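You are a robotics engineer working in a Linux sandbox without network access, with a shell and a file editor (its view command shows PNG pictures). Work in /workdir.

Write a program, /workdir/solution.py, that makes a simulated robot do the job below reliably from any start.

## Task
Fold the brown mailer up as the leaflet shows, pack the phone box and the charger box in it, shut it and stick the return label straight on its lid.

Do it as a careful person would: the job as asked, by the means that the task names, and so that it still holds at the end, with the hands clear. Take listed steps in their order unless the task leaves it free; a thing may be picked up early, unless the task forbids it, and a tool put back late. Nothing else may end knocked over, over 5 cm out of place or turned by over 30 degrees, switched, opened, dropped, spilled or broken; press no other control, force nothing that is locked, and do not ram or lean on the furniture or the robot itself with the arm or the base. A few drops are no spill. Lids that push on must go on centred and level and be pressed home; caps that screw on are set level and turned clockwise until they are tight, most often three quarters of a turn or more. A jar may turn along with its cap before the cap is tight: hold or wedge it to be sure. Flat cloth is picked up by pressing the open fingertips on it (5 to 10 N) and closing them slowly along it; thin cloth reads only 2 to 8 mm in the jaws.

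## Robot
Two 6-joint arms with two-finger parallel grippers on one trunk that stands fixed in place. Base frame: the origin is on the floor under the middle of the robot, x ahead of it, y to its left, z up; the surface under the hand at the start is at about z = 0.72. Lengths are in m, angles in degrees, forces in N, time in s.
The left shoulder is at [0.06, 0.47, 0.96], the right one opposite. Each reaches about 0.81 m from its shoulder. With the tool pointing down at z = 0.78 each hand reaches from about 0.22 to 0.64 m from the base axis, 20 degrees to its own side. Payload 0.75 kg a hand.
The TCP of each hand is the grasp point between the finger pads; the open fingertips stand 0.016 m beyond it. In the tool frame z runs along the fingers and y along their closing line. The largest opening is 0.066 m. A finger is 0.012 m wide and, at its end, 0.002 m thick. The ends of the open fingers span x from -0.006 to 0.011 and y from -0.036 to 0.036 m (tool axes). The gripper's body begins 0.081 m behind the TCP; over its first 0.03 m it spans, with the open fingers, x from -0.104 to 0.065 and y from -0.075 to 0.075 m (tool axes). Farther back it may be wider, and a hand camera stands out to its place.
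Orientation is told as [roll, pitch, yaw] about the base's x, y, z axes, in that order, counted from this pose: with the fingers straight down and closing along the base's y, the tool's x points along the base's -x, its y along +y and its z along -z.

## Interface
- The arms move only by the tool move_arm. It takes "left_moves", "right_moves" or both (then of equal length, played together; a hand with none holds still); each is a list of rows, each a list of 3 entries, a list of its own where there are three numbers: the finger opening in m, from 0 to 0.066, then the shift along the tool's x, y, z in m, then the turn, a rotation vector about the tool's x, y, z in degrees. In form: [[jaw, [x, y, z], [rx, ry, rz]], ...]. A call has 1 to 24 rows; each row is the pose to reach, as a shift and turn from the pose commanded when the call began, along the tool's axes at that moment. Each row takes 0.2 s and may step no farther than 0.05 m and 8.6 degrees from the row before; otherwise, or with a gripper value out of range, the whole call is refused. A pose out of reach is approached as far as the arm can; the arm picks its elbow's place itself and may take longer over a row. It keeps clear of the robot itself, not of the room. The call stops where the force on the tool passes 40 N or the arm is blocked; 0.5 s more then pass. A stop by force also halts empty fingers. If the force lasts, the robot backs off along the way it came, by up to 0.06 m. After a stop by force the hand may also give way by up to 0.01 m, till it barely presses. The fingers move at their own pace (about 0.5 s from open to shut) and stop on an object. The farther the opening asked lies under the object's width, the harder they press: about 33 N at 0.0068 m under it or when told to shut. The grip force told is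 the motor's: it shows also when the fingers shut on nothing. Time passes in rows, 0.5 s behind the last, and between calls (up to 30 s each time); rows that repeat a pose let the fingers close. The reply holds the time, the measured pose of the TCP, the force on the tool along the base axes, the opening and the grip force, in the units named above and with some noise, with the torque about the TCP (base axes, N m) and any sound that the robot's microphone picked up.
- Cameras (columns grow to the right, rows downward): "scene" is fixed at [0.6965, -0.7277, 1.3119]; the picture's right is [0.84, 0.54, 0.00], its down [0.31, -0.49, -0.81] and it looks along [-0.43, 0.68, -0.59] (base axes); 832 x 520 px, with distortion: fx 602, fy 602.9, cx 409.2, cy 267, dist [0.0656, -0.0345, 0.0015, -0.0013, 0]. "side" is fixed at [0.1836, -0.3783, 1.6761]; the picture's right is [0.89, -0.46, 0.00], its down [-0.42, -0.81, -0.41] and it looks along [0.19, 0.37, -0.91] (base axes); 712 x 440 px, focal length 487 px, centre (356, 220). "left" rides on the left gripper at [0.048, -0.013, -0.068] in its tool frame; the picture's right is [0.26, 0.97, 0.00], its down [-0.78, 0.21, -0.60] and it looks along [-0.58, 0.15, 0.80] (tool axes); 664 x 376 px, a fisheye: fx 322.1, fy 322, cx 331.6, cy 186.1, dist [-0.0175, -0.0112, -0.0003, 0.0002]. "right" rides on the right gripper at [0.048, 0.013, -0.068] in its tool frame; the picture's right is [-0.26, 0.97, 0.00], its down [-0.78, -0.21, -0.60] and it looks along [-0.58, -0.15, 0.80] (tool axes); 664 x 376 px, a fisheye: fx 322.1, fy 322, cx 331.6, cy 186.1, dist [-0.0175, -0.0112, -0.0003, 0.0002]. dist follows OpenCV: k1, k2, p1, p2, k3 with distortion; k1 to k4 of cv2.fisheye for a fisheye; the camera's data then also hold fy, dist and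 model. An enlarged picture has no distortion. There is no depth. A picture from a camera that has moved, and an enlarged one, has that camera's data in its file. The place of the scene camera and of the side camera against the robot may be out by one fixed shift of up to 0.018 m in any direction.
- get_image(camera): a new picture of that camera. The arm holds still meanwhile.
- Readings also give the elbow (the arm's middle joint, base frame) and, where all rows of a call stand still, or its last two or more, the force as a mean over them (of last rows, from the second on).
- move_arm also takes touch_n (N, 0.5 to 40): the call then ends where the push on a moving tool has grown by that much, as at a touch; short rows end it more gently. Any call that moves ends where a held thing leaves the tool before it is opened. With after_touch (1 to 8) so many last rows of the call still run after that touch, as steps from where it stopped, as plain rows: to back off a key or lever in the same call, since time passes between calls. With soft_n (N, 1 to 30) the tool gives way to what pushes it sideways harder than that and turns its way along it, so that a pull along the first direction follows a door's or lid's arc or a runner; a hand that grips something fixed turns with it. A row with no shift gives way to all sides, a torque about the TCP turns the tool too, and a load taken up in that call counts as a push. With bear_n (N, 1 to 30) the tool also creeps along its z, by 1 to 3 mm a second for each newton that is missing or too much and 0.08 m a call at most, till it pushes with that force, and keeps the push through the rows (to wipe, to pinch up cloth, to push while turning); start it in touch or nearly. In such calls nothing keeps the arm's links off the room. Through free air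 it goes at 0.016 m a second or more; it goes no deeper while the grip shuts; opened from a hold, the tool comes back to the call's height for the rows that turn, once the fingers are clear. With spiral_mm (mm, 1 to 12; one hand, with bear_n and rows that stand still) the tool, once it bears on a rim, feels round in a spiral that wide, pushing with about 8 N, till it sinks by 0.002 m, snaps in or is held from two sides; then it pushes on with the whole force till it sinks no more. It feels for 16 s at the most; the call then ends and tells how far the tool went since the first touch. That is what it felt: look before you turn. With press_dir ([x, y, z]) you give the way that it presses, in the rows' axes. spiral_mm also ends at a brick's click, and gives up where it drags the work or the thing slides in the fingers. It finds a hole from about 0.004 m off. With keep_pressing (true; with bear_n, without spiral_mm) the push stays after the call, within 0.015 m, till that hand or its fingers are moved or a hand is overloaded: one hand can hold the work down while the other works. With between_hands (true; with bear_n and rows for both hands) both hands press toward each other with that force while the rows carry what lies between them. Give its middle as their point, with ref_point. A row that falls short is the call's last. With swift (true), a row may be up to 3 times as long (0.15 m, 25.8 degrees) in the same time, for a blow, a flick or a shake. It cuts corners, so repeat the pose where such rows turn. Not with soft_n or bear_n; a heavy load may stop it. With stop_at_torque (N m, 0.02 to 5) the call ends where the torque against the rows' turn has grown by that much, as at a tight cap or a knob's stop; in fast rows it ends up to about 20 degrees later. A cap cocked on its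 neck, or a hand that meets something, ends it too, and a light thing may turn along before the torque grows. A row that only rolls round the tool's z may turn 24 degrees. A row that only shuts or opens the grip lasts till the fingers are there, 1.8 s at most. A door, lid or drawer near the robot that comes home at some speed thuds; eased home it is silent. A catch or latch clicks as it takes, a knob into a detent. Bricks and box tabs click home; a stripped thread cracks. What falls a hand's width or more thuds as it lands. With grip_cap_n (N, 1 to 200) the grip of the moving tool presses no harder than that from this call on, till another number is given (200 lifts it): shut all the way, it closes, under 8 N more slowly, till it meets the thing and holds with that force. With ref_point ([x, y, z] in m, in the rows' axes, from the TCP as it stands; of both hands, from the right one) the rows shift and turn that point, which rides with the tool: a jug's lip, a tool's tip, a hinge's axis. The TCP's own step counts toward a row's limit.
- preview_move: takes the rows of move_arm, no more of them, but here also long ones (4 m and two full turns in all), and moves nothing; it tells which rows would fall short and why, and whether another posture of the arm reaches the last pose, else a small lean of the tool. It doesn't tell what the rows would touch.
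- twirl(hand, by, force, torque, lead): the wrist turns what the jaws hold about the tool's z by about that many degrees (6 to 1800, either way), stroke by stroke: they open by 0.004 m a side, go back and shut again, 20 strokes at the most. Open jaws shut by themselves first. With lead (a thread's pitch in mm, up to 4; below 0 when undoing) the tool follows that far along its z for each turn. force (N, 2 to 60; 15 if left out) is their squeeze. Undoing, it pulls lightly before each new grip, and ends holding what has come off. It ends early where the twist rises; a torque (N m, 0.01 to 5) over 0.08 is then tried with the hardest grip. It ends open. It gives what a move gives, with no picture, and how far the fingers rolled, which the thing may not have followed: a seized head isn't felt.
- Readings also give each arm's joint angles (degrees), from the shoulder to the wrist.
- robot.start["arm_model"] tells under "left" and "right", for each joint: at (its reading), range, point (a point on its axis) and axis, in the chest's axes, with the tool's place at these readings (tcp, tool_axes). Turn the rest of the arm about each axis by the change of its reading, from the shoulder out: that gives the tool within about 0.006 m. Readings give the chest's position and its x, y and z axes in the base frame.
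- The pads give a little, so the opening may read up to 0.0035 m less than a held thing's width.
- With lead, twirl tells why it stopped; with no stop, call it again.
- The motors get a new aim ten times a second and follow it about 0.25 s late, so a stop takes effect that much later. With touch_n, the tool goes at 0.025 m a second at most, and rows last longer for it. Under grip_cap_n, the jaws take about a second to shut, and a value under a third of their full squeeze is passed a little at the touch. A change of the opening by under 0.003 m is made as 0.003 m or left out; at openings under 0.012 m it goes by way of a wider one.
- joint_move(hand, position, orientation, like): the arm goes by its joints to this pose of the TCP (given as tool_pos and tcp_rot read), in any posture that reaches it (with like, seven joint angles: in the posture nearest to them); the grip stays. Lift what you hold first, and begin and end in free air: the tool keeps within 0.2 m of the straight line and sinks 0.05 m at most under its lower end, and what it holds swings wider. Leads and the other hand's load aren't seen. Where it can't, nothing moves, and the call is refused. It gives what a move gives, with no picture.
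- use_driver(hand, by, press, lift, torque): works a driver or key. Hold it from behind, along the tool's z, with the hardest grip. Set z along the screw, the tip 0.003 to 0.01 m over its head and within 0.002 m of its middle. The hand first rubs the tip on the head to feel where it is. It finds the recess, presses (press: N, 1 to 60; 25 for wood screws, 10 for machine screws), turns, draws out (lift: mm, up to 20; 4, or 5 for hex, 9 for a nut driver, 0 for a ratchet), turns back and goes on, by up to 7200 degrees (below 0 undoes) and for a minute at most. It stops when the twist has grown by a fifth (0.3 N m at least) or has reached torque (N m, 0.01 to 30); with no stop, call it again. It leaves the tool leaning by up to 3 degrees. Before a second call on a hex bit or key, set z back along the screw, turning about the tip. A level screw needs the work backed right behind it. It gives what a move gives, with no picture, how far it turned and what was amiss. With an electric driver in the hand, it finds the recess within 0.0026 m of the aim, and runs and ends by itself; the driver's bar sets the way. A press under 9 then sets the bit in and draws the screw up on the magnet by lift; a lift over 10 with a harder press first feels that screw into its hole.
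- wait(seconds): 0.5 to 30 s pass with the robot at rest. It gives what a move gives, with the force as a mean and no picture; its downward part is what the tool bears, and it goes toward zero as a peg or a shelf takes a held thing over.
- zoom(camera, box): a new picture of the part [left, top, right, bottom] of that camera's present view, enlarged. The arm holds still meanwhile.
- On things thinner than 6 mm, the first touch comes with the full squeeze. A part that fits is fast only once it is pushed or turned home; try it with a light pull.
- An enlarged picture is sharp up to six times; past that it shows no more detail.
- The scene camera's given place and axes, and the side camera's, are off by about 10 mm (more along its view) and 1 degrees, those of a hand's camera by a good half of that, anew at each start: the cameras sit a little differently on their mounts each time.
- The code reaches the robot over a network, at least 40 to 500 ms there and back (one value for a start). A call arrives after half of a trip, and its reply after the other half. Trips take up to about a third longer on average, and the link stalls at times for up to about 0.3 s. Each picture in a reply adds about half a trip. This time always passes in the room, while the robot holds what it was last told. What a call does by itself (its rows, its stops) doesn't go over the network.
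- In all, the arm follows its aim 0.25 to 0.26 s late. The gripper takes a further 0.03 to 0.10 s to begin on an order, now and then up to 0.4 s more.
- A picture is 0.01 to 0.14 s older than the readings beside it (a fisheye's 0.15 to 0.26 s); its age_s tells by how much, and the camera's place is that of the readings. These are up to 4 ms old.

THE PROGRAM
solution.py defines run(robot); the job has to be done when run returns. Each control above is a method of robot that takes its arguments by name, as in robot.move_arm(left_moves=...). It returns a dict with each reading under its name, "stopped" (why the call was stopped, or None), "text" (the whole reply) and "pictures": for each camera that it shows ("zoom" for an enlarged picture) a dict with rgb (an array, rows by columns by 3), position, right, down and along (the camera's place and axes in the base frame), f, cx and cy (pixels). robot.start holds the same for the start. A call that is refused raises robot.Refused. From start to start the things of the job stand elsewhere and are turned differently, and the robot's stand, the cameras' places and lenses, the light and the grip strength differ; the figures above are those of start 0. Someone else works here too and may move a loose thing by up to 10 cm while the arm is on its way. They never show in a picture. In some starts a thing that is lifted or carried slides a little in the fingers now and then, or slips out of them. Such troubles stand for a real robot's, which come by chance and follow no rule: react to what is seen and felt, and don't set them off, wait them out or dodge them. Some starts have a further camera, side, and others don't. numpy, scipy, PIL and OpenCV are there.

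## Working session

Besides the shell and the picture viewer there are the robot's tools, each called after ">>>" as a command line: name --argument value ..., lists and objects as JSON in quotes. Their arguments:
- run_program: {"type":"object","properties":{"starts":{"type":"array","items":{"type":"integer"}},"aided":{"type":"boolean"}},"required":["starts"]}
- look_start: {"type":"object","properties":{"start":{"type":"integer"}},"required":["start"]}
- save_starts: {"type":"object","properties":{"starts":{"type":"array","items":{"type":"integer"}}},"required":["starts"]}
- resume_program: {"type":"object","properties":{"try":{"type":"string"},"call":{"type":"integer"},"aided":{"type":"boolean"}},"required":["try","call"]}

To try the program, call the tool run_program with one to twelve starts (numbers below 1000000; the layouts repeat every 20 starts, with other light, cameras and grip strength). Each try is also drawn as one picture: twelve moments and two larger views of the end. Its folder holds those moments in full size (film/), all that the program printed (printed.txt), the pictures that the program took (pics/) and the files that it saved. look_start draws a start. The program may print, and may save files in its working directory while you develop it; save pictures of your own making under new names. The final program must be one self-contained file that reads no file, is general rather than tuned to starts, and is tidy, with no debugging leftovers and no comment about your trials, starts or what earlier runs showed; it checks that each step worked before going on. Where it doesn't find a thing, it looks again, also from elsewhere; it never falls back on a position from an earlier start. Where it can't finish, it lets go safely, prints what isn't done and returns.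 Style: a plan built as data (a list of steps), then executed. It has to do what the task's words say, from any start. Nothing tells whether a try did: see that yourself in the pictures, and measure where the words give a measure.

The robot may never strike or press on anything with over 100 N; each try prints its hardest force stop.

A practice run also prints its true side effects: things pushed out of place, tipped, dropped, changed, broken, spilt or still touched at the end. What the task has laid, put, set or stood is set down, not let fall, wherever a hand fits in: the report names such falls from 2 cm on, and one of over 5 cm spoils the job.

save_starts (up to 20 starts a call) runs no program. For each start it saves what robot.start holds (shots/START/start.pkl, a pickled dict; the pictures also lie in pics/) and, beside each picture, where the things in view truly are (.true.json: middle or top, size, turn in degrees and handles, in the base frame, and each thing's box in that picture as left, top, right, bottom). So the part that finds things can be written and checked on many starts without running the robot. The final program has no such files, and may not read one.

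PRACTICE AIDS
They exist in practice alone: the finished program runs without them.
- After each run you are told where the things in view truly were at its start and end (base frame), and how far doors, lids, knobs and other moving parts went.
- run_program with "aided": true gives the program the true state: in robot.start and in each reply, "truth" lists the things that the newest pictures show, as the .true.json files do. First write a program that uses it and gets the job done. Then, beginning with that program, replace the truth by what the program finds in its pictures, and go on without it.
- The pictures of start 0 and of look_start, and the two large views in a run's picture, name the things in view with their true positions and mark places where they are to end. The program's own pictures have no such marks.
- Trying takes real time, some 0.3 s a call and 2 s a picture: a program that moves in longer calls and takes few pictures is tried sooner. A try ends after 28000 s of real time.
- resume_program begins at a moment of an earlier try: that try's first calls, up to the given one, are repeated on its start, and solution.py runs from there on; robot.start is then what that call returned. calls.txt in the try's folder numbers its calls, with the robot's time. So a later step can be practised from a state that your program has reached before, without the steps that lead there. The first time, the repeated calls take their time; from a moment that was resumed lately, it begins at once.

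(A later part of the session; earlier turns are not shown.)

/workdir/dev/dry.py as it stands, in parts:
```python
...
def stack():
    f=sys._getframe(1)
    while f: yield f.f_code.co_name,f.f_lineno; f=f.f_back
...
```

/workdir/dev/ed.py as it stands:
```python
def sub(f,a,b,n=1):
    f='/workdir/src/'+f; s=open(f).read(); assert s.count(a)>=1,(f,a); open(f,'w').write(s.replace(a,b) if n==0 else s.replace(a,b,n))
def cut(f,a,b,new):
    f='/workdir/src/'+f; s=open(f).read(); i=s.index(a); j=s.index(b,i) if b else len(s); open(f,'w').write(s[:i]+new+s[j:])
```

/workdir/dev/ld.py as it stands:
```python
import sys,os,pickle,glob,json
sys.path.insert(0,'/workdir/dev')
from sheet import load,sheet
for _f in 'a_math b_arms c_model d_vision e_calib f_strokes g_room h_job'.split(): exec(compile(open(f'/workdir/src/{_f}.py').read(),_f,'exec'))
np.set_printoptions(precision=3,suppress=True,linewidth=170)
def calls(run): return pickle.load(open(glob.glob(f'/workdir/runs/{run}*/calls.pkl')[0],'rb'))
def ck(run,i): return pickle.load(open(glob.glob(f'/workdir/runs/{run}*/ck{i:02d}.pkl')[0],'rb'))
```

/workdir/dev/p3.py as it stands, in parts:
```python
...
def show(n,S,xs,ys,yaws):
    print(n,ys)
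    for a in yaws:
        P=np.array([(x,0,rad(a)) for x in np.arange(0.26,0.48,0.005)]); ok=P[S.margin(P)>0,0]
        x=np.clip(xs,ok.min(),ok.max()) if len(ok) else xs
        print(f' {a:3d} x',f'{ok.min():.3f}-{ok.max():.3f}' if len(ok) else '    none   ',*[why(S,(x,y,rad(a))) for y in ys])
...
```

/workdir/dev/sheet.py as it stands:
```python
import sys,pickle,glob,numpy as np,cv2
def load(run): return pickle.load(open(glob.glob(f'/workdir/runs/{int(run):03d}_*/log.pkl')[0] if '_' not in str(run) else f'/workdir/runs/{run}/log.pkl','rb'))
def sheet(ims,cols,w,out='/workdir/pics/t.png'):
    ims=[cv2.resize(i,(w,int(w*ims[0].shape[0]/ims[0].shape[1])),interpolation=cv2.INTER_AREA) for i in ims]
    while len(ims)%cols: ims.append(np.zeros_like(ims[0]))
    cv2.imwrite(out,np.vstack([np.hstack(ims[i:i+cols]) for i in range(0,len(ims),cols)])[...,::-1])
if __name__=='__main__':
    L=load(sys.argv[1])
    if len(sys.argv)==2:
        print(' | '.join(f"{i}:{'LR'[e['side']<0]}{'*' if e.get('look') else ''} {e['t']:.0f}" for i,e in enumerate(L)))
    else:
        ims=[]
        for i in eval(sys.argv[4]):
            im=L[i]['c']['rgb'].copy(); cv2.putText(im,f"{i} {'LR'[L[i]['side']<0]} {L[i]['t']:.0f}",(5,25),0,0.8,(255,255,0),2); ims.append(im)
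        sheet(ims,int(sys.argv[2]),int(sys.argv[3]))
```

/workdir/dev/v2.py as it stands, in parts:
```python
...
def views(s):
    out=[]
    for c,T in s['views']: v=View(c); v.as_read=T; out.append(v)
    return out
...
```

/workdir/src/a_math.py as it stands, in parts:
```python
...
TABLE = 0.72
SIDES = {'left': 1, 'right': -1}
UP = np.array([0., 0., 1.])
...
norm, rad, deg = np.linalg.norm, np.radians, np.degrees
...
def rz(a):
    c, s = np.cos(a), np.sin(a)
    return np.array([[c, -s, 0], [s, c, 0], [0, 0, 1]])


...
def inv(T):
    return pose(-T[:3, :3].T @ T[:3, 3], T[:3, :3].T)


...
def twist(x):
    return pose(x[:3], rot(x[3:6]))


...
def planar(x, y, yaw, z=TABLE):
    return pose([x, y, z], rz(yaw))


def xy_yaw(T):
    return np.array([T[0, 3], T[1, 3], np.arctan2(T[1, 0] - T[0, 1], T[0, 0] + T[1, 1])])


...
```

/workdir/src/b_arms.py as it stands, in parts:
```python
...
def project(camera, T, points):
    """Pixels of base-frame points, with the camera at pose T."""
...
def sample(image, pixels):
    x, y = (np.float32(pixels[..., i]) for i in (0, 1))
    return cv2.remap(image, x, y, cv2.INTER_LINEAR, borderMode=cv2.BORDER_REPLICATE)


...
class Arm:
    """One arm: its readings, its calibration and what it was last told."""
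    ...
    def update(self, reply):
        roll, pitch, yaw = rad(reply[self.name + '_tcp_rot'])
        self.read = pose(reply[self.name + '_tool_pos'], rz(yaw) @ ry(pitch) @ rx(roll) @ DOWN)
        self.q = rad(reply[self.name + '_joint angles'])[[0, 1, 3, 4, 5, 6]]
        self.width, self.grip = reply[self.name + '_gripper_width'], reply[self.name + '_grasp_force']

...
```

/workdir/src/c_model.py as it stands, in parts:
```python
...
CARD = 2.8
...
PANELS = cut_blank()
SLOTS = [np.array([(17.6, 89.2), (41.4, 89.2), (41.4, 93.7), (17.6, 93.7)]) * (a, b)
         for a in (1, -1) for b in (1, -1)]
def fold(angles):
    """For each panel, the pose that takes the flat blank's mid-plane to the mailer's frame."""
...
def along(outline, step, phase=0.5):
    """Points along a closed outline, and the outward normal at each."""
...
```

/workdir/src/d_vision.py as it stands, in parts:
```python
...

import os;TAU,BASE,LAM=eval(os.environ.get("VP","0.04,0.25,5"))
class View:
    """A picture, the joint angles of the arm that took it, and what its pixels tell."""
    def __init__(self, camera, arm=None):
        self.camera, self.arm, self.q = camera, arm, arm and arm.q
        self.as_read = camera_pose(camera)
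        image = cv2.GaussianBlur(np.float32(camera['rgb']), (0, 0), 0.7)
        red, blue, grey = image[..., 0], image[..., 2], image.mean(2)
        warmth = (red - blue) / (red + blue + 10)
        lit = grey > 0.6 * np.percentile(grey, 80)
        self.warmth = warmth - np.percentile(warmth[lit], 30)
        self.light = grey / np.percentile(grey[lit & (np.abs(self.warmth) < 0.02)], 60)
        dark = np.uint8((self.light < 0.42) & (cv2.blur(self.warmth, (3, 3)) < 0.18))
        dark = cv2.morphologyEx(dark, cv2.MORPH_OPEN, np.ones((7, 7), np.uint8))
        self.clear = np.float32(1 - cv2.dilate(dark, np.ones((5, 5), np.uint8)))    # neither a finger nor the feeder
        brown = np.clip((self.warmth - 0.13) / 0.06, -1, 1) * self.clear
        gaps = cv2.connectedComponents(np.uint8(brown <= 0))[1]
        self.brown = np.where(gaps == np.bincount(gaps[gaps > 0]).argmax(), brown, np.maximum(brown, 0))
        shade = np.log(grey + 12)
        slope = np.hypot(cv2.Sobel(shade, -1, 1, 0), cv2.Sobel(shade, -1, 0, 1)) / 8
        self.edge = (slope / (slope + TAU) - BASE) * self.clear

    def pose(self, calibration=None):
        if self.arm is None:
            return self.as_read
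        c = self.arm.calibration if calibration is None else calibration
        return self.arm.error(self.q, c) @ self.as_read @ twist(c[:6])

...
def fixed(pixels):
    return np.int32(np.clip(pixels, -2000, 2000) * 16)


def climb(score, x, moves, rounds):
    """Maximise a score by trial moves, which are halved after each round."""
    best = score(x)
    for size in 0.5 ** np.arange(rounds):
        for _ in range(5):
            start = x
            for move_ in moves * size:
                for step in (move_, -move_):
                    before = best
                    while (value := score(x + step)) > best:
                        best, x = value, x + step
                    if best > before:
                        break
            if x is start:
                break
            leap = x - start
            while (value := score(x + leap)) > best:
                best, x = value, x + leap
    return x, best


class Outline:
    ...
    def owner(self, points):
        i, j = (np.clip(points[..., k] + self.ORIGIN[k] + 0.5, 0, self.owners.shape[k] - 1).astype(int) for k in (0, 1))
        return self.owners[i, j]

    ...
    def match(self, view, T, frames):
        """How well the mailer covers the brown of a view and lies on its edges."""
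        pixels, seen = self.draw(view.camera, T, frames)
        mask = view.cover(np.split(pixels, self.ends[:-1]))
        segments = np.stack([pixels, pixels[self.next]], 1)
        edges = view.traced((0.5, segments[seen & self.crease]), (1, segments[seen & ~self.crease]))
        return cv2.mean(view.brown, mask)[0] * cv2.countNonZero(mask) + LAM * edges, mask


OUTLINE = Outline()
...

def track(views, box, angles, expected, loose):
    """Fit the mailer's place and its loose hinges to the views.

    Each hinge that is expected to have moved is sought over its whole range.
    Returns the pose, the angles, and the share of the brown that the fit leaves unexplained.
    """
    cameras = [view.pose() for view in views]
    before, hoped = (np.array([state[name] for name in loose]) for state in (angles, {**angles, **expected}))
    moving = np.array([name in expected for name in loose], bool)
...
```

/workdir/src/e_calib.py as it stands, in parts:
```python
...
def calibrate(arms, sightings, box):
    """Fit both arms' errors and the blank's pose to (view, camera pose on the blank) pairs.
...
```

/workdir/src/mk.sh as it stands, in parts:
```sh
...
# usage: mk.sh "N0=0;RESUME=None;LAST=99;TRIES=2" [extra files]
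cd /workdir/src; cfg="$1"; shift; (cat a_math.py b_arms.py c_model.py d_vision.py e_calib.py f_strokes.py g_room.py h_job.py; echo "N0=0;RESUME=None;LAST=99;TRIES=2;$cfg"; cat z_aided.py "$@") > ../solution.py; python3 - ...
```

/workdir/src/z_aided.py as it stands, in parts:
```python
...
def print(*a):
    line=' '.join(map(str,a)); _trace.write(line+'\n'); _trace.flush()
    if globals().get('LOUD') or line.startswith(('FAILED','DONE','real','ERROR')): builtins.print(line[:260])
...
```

View /workdir/pics/t.png

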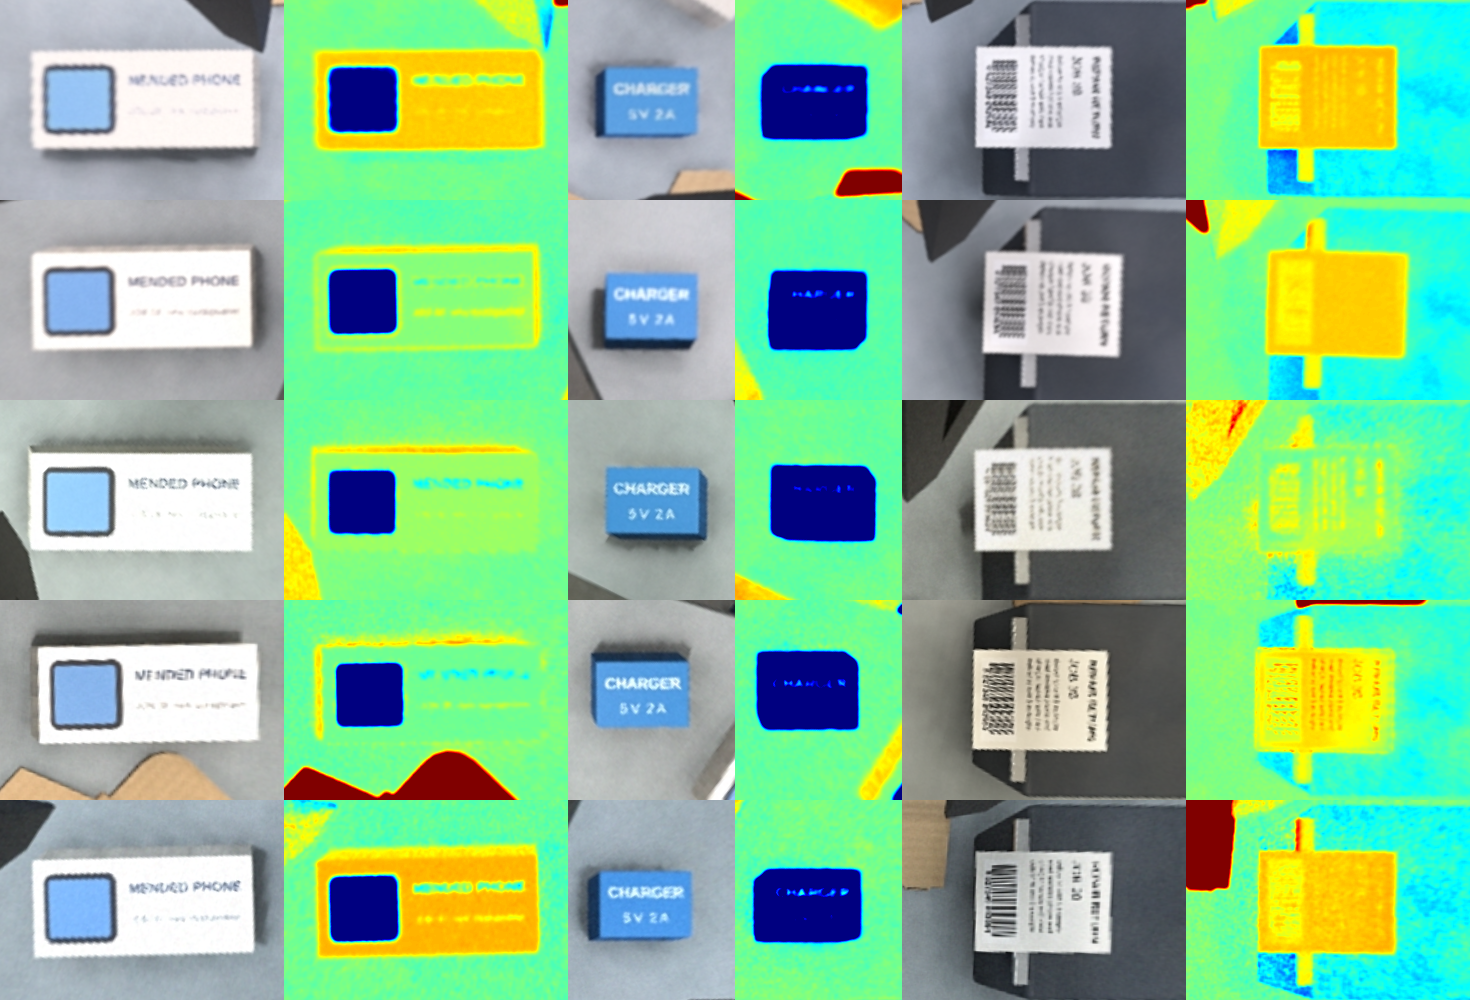

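```bash
cd /workdir; python3 - <<'E'
exec(open('/workdir/dev/ld.py').read())
for f in sorted(glob.glob('runs/07[45]*/log.pkl')+glob.glob('runs/061*/log.pkl')):
    L=pickle.load(open(f,'rb')); last={}; out=[]
    for e in L:
        for k in('phone box','charger box','label feeder')+('brown mailer',)*(e['t']<70):
            if k in e['truth']:
                p=np.array(e['truth'][k]['centre'])
                if k in last and norm(p-last[k])>0.008: out.append(f"{k[:3]}@{e['t']:.0f}:{norm(p-last[k])*1e3:.0f}")
                last[k]=p
    print(f[5:16],*out[:9])
for n in range(20):
    T={}
    for f in glob.glob(f'shots/{n}/pics/*.true.json'):
        d=json.load(open(f)); d=d if isinstance(d,list) else next(v for v in d.values() if isinstance(v,list))
        T.update({t['name']:t for t in d})
    print(n,T.get('return label',{}).get('yaw',np.nan)+90,[(k[:14],*t['centre'][:2],max(t['size'])) for k,t in T.items() if not any(w in k for w in('mailer','phone box','charger box','label')) and t['centre'][1]>-0.36 and t['centre'][0]<0.66])
E
```

```text
061_start0/
061_start4/
061_start9/
074_start13 pho@394:52 cha@672:26 pho@1251:251 pho@1267:21 pho@1280:21 pho@1291:27 pho@1304:27 pho@1319:22 pho@1332:21
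074_start17
074_start18 pho@101:17 cha@101:41 cha@387:9
074_start2/ pho@841:264 pho@846:98 lab@846:8
074_start6/ pho@1103:368 cha@1154:316 pho@1421:41 cha@1421:42
074_start9/ pho@834:202 cha@955:225 cha@961:112 cha@1070:113 cha@1076:109 pho@1110:161 cha@1147:82
075_start17 pho@219:21 cha@219:52 pho@324:8
0 -4.0 []
1 24.0 []
2 -31.0 []
3 17.0 []
4 -20.0 []
5 -12.0 []
6 10.0 []
7 20.0 []
8 26.0 []
9 -13.0 []
10 -18.0 []
11 -11.0 []
12 -17.0 []
13 -4.0 []
14 -9.0 []
15 29.0 []
16 0.0 []
17 23.0 []
18 4.0 []
19 -28.0 []
```

```bash
cd /workdir/src; python3 - <<'E'
exec(open('/workdir/dev/ed.py').read())
cut('d_vision.py',"def track(views",None,'''class Tracker:
    """Fits the mailer's place and its loose hinges to some views.

    A state is x, y and yaw, followed by the angles of the loose hinges.
    """

    def __init__(self, views, box, angles, expected, loose):
        self.views, self.cameras, self.z = views, [view.pose() for view in views], box[2, 3]
        self.angles, self.loose = angles, loose
        self.before, self.hoped = (np.r_[xy_yaw(box), [state[name] for name in loose]]
                                   for state in (angles, {**angles, **expected}))
        self.moving = [k + 3 for k, name in enumerate(loose) if name in expected]
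        self.pairs = [[3 + loose.index(PANELS[name].parent), 3 + k] for k, name in enumerate(loose)
                      if name in expected and PANELS[name].parent in expected]
        self.stiffness = np.array([0, 0, 0] + [2 if name in expected else 6 for name in loose])

    def unpack(self, x):
        return planar(*x[:3], self.z), {**self.angles, **dict(zip(self.loose, x[3:]))}

    def matches(self, x):
        box, angles = self.unpack(x)
        frames = np.array(list(fold(angles).values()))
        return [OUTLINE.match(view, inv(box) @ T, frames) for view, T in zip(self.views, self.cameras)]

    def score(self, x):
        change = np.minimum(np.abs(x - self.before), np.abs(x - self.hoped))
        return sum(value for value, _ in self.matches(x)) - self.stiffness @ np.minimum(change, 25)

    def misfit(self, x):
        """The share of the card on which the views and the state disagree."""
        wrong = whole = 0
        for view, (_, mask) in zip(self.views, self.matches(x)):
            blobs = cv2.connectedComponents(np.uint8(view.brown > 0) | mask)[1]
            stray = np.isin(blobs, np.unique(blobs[mask > 0])) & (view.brown > 0) & (mask == 0)
            bare = (mask > 0) & (view.brown < 0) & (np.abs(view.warmth) < 0.025) & (view.light < 1.1)
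            wrong += cv2.erode(np.uint8(stray | bare), np.ones((4, 4), np.uint8)).sum()
            whole += (mask * view.clear).sum()
        return wrong / whole if whole > 3000 else 1

    def scan(self, x, indices, values):
        trials = np.tile(x, (len(values) + 1, 1))
        trials[1:, indices] = values
        return max(trials, key=self.score)

    def refine(self, x, slide, bend, rounds):
        axes = np.eye(len(x))
        bends = np.vstack([axes[3:], *(axes[a] - 2 * axes[b] for a, b in self.pairs)]) * bend
        slides = axes[:3] * [[0.001], [0.001], [rad(0.6)]] * slide
        return climb(self.score, x, np.vstack([slides, bends]) if bend else slides, rounds)

    def follow(self, shifts=((0, 0, 0),)):
        """The best state near the known place, or near that place shifted."""
        starts = [self.scan(x, [0, 1, 2], x[:3] + shifts) for x in np.unique([self.hoped, self.before], axis=0)]
        x = max((self.refine(x, 12, 0, 3) for x in starts), key=self.score)
        for pair in self.pairs:
            x = self.scan(x, pair, list(product(range(-5, 110, 15), repeat=2)))
        for k in self.moving:
            x = self.scan(x, k, range(-32, 112, 4))
        return self.refine(x, 2, 4, 3)

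    def search(self, x):
        """The best state when any hinge may have moved and the mailer may lie far off."""
        steps = np.arange(-0.15, 0.151, 0.03)
        x = max(x, self.follow(np.array(list(product(steps, steps, rad([-50, -25, 0, 25, 50]))))), key=self.score)
        for k in range(3, len(x)):
            x = self.scan(x, k, range(-30, 112, 6))
        return self.refine(x, 4, 8, 4)


def overhead(view, images, z, cell):
    """Images of a view, redrawn as from above at a height; NaN where the view shows nothing."""
    x, y = (np.arange(low, high, cell) for low, high in FIELD)
    pixels = project(view.camera, view.pose(), np.stack(np.broadcast_arrays(x[:, None], y, z), -1))
    inside = ((pixels > 1) & (pixels < np.array(view.light.shape[::-1]) - 2)).all(-1)
    return [np.where(inside, sample(image, pixels), np.nan) for image in images]


def find_blank(views):
    """The rough pose of the flat blank, and how much of it the views show."""
    cell, half = 0.004, 80
    brown = sum(np.nan_to_num(overhead(view, [view.brown], TABLE, cell)[0]) for view in views)
    brown = np.pad(np.float32(np.clip(brown, -1, 1)), half)
    found = []
    for yaw in rad(range(-90, 91, 3)):
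        mask = np.zeros((2 * half + 1,) * 2, np.uint8)
        for panel in PANELS.values():
            cv2.fillPoly(mask, [fixed((panel.outline @ rz(yaw)[:2, :2].T / 1e3 / cell + half)[:, ::-1])], 1, shift=4)
        pattern = np.float32(2. * mask - cv2.dilate(mask, np.ones((13, 13), np.uint8)))
        _, peak, _, (j, i) = cv2.minMaxLoc(cv2.matchTemplate(brown, pattern, cv2.TM_CCORR))
        found.append((peak / np.abs(pattern).sum(), *(FIELD[:, 0] + cell * np.array([i, j])), yaw))
    return planar(*max(found)[1:]), max(found)[0]


def free_edges():
    """Points and outward normals on the flat blank's rim and round its slots."""
    points, normals = (np.vstack(part) for part in zip(*(along(panel.outline, 4) for panel in PANELS.values())))
    free = np.all([OUTLINE.owner(points + gap * normals) < 0 for gap in (1.6, 3.5)], 0)
    holes, outward = (np.vstack(part) for part in zip(*(along(slot, 4) for slot in SLOTS)))
    return (np.r_[points[free], holes] + CARD * UP) / 1e3, np.r_[normals[free], -outward]


FREE_EDGES = free_edges()


def sight_blank(view, box):
    """The pose of a hand's camera on the flat blank, from the blank's edges; None if they do not fit."""
    image = np.float32(view.camera['rgb'])
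    brown = cv2.GaussianBlur(image[..., 0] - image[..., 2], (0, 0), 0.8)
    (points, normals), start, x = FREE_EDGES, inv(box) @ view.pose(), np.zeros(6)

    def pixels(x, shift=0):
        return project(view.camera, start @ twist(x), points + shift)

    def errors(x):
        return np.r_[((pixels(x) - edge) * out).sum(1)[good], x / np.repeat([0.02, 0.1], 3)]

    def across(channel, origin, steps):
        return sample(channel, origin[:, None] + np.multiply.outer(steps, out).swapaxes(0, 1))

    for radius in (40, 25, 15, 8, 5, 3, 3):
        here = pixels(x)
        out = (pixels(x, np.cross(normals, UP) / 1e3) - here)[:, ::-1] * (1, -1)
        out *= (np.sign(((pixels(x, normals / 1e3) - here) * out).sum(1)) / norm(out, axis=1))[:, None]
        steps = np.arange(-radius, radius + 0.1, 0.5)
        drop = across(brown, here, steps - 0.5) - across(brown, here, steps + 0.5)
        k = np.argmax((drop * (1 - 0.3 * np.abs(steps) / radius))[:, 1:-1], 1)
        a, b, c = (drop[np.arange(len(k)), k + i] for i in range(3))
        edge = here + out * (steps[k + 1] + 0.25 * np.clip((c - a) / np.maximum(2 * b - a - c, 1e-3), -1, 1))[:, None]
        light = across(view.light, edge, [-3, 2, 3, 4, 6])
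        good = ((b > 5) & (light[:, 1:].max(1) > 0.55 * light[:, 0]) & (across(brown, edge, [-3])[:, 0] > 20)
                & ((edge > 4) & (edge < np.array(brown.shape[::-1]) - 5)).all(1))
        if good.sum() < 10:
            return None
        x = least_squares(errors, x, loss='cauchy', f_scale=max(0.5, radius / 5), max_nfev=10,
                          x_scale=np.repeat([0.01, 0.05], 3)).x
    misses = np.abs(errors(x)[:-6])
    return start @ twist(x) if (misses < 1).sum() > 80 and np.median(misses) < 0.5 else None


def rectangle(length, width, middle=0):
    return np.array([(1, 1), (-1, 1), (-1, -1), (1, -1)]) * (length / 2, width / 2) + (middle, 0)


# A thing's top shows marks: rectangles (mm) that are lighter, darker or bluer than what is round them.
# The first one is sought first. A mark with a depth takes in the sides of the thing, too.
Mark = namedtuple('Mark', 'quality weight outline depth')
MARKS = {'phone': (Mark('blue', 0.4, rectangle(37, 37, -38), 0), Mark('light', 0.6, rectangle(132, 58), 0)),
         'charger': (Mark('blue', 1, rectangle(56, 40), 0.018),),
         'label': (Mark('light', 0.85, rectangle(80, 60), 0), Mark('dark', 0.15, rectangle(17, 44, -22.5), 0)),
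         'stuck label': (Mark('pale', 1, rectangle(80, 60), 0),)}
SIZES = {'phone': (0.132, 0.058, 0.018), 'charger': (0.056, 0.04, 0.018), 'label': (0.08, 0.06, 0.075)}


def spot(view, name, z, middle, radius):
    """Seek a thing's top at a height, within a radius of a point. Returns a likeness (up to 1) and its pose."""
    cell, eye, marks = 0.00125, view.pose()[:3, 3], MARKS[name]
    warmth, light, clear = overhead(view, [view.warmth, view.light, view.clear], z, cell)
    shade = np.log(np.maximum(light, 0.3)) / 0.07
    qualities = {'blue': np.clip(-warmth, 0, 0.2) / 0.025, 'pale': np.clip(-warmth, -0.2, 0) / 0.025,
                 'light': shade, 'dark': -shade}
    rims = [along(mark.outline, 9) for mark in marks]

    def at(image, xy):
        return sample(image, ((xy - FIELD[:, 0]) / cell)[..., ::-1])

    def likeness(places, yaw, gaps):
        total = 0
        for mark, rim in zip(marks, rims):
            points, normals = (part[:, :2] @ rz(yaw)[:2, :2].T / 1e3 for part in rim)
            points = places[:, None] + points
            toward = (eye[:2] - points) * mark.depth / (eye[2] - z + mark.depth)
            points += toward * ((toward * normals).sum(-1, keepdims=True) > 0)
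            for gap in gaps:
                contrast = at(qualities[mark.quality], points - gap * normals) - at(qualities[mark.quality], points + gap * normals)
                contrast *= at(clear, points - (gap + 3) * normals)
                total += mark.weight * np.nan_to_num(contrast / (np.abs(contrast) + 1)).mean(1) / len(gaps)
        return total

    steps = np.arange(-radius, radius, 0.005)
    seeds = np.stack(np.meshgrid(steps, steps), -1) + middle[:2]
    seeds = seeds[(at(warmth, seeds) < -0.08) if marks[0].quality == 'blue' else (at(warmth, seeds) < 0.1) & (at(light, seeds) > 0.55)]
    if not len(seeds):
        return 0, None
    found = []
    for yaw in rad(range(0, 360, 10)):
        places = seeds - rz(yaw)[:2, :2] @ marks[0].outline.mean(0) / 1e3
        values = likeness(places, yaw, (5,))
        found.append((values.max(), *places[values.argmax()], yaw))
    fits = [climb(lambda x: likeness(x[None, :2], x[2], (1.2, 3))[0], np.array(guess[1:]), np.diag([0.002, 0.002, 0.04]), 5)
            for guess in sorted(found)[-4:]]
    value, *place = max((likeness(x[None, :2], x[2], (3,))[0], *x) for x in fits)
    return value, planar(*place, z)


''')
sub('d_vision.py','''                best, x = value, x + leap
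    return x, best''','''                best, x = value, x + leap
    return x''')
sub('d_vision.py','import os;TAU,BASE,LAM=eval(os.environ.get("VP","0.04,0.25,5"))\n','FIELD = np.array([(0.05, 0.8), (-0.6, 0.6)])        # the ranges of x and y in which things are sought\n\n\n')
sub('d_vision.py','(slope + TAU) - BASE','(slope + 0.04) - 0.25'); sub('d_vision.py','LAM * edges','5 * edges')
sub('d_vision.py','for move_ in moves * size:\n                for step in (move_, -move_):','for trial in moves * size:\n                for step in (trial, -trial):')
E
cd /workdir; cat > dev/v5.py <<'E'
exec(open('/workdir/dev/ld.py').read()); import time
for run in sys.argv[1:]:
    L=load(run); st=ck(run,1); dB=st['dB']; arms={s:Arm(n) for n,s in SIDES.items()}; sightings=[]; box=st['job']['box']@planar(0.008,-0.006,0.03,0); t0=time.time()
    for e in L[:16]:
        a=arms[e['side']]; a.q=e['q']; v=View(e['c'],a); seen=sight_blank(v,box)
        if seen is not None: sightings.append((v,seen))
    B,m=calibrate(arms,sightings,box); print(run,len(m),(m*1e3).round(1),(inv(dB)@B@inv(st['job']['box'])@dB)[:3,3]*0,(B-st['job']['box'])[:3,3]*1e3,f'{time.time()-t0:.1f}s')
    for i in (16,17,18,19,20):
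        e=L[i]; v=View(e['c']); v.as_read=e['T']; out=''
        for name,key in(('phone','phone box'),('charger','charger box'),('label','return label')):
            t=L[20]['truth'][key]; z=TABLE+SIZES[name][2]; F=dB@planar(*t['centre'][:2],rad(t['yaw']+90*(z>0.75)),z); t0=time.time()
            s,T=spot(v,name,z,np.array([0.43,0.28*(1 if z<0.75 else -1)]),0.28)
            if T is not None: D=inv(F)@T; out+=f' | {name[:3]} {s:.2f} {(D[:2,3]*1e3).round().astype(int)} {deg(xy_yaw(D)[2]):.1f} {time.time()-t0:.1f}s'
        print('  ',i,out)
E
OMP_NUM_THREADS=1 python3 dev/v5.py 074_start{2,6,9,13,17,18}
```

```text
074_start2 16 [0.5 1.  0.9 0.6 0.3 0.7 0.4 1.  0.3 0.3 0.6 0.7 0.4 0.8 0.3 0.3] [-0.  0.  0.] [-0.078  0.099  0.052] 2.9s
   16  | pho 0.85 [ 1 -1] -0.3 0.2s | cha 0.57 [4 0] -1.4 0.1s | lab 0.36 [-60 223] -120.2 0.4s
   17  | pho 0.76 [-3  4] -0.2 0.2s | cha 0.84 [-5  6] 179.2 0.1s | lab 0.72 [1 2] -0.5 0.6s
   18  | pho 0.88 [2 0] 0.3 0.1s | cha 0.51 [90 67] -93.9 0.1s | lab 0.50 [112  95] 141.2 0.3s
   19  | pho 0.86 [-1 -3] -0.1 0.2s | cha 0.88 [-1 -1] 179.3 0.1s | lab 0.32 [171 275] -16.2 0.3s
   20  | lab 0.92 [4 1] -1.3 0.8s
074_start6 15 [0.3 0.4 0.6 0.7 0.3 0.7 0.3 0.4 0.7 0.6 2.1 0.6 0.2 0.5 0.2] [ 0. -0.  0.] [0.58  0.152 0.345] 2.8s
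   16  | pho 0.85 [0 1] 0.3 0.2s | cha 0.88 [1 0] 179.1 0.1s | lab 0.33 [-229   27] 69.9 0.5s
   17  | pho 0.77 [ 0 -2] 0.4 0.2s | cha 0.84 [-3  3] -0.1 0.1s | lab 0.69 [0 3] -0.4 0.4s
   18  | pho 0.86 [0 1] 0.2 0.1s | cha 0.57 [3 3] -6.4 0.1s | lab 0.32 [ 24 189] 65.1 0.1s
   19  | pho 0.86 [0 0] 0.3 0.2s | cha 0.88 [1 1] -0.5 0.1s | lab 0.30 [-148  210] -162.8 0.2s
   20  | lab 0.92 [0 3] -0.9 0.9s
074_start9 16 [0.5 0.5 0.5 0.4 0.2 0.4 0.5 0.4 0.5 0.3 0.2 0.9 0.1 0.5 0.3 0.3] [ 0. -0.  0.] [ 0.128 -0.04   0.271] 3.0s
   16  | pho 0.88 [-2  1] 0.4 0.2s | cha 0.66 [2 0] -0.9 0.1s | lab 0.38 [-28 244] -53.3 0.4s
   17  | pho 0.78 [1 0] 0.3 0.2s | cha 0.84 [-2 -2] -0.5 0.1s | lab 0.90 [0 2] -0.9 0.6s
   18  | pho 0.88 [-1  0] 1.0 0.1s | cha 0.35 [-47 283] 53.2 0.1s | lab 0.46 [68 24] -174.7 0.6s
   19  | pho 0.81 [0 3] 0.4 0.3s | cha 0.88 [ 0 -2] -0.1 0.1s | lab 0.44 [-3 -9] 173.3 0.7s
   20  | lab 0.92 [ 5 -1] -2.3 0.7s
074_start13 16 [0.4 0.6 0.5 0.4 0.3 0.4 0.4 0.6 0.4 0.4 0.5 1.6 0.7 0.4 0.4 0.5] [0. 0. 0.] [0.041 0.037 0.064] 3.0s
   16  | pho 0.76 [-1 -1] -0.2 0.2s | cha 0.88 [0 1] 179.2 0.1s | lab 0.39 [208 197] -140.7 0.4s
   17  | pho 0.77 [-1 -1] -0.1 0.2s | cha 0.85 [-1  0] 178.9 0.1s | lab 0.60 [201 102] 7.6 0.6s
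   18  | pho 0.87 [-1 -1] -0.1 0.1s | cha 0.54 [-77 138] 100.9 0.1s | lab 0.43 [256 161] -142.3 0.2s
   19  | pho 0.87 [ 0 -1] -0.3 0.2s | cha 0.88 [0 1] -0.3 0.1s | lab 0.35 [ 97 239] 14.2 0.2s
   20  | lab 0.91 [-1  1] 0.1 1.1s
074_start17 16 [0.6 0.2 0.4 0.4 0.2 0.3 0.3 0.3 0.5 0.4 0.4 0.3 0.4 0.6 0.6 0.3] [0. 0. 0.] [0.048 0.012 0.59 ] 3.1s
   16  | pho 0.89 [2 0] 0.0 0.2s | cha 0.88 [ 1 -2] 1.0 0.1s | lab 0.41 [419 142] -64.2 0.6s
   17  | pho 0.81 [-3 -1] -0.1 0.2s | cha 0.58 [-4  7] 164.6 0.1s | lab 0.47 [318  34] 174.4 0.6s
   18  | pho 0.89 [5 4] 0.9 0.2s | cha 0.57 [ 92 -68] -32.0 0.1s | lab 0.49 [170  73] 88.0 0.3s
   19  | pho 0.88 [-5 -1] -0.4 0.2s | cha 0.84 [-5  1] -178.0 0.1s | lab 0.39 [251 107] 100.4 0.5s
   20  | lab 0.93 [-1  0] -1.6 1.1s
074_start18 15 [0.3 0.8 2.2 0.5 0.3 0.6 0.5 0.2 0.1 0.4 0.6 0.3 0.8 0.3 0.3] [-0. -0.  0.] [-0.002  0.058  0.282] 2.7s
   16  | pho 0.86 [-2 -1] 0.6 0.2s | cha 0.75 [ 2 -1] 0.7 0.1s | lab 0.39 [-118  246] -5.4 0.4s
   17  | pho 0.85 [0 0] 0.7 0.2s | cha 0.83 [-2  0] 0.2 0.1s | lab 0.66 [0 2] -0.6 0.8s
   18  | pho 0.88 [ 0 -4] 1.6 0.2s | cha 0.47 [130  93] 57.8 0.1s | lab 0.43 [ 161 -113] 88.3 0.4s
   19  | pho 0.87 [2 3] 0.4 0.2s | cha 0.88 [-2 -1] -180.0 0.1s | lab 0.47 [ -61 -102] -177.7 0.4s
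   20  | lab 0.92 [ 0 -1] -0.7 1.0s
```

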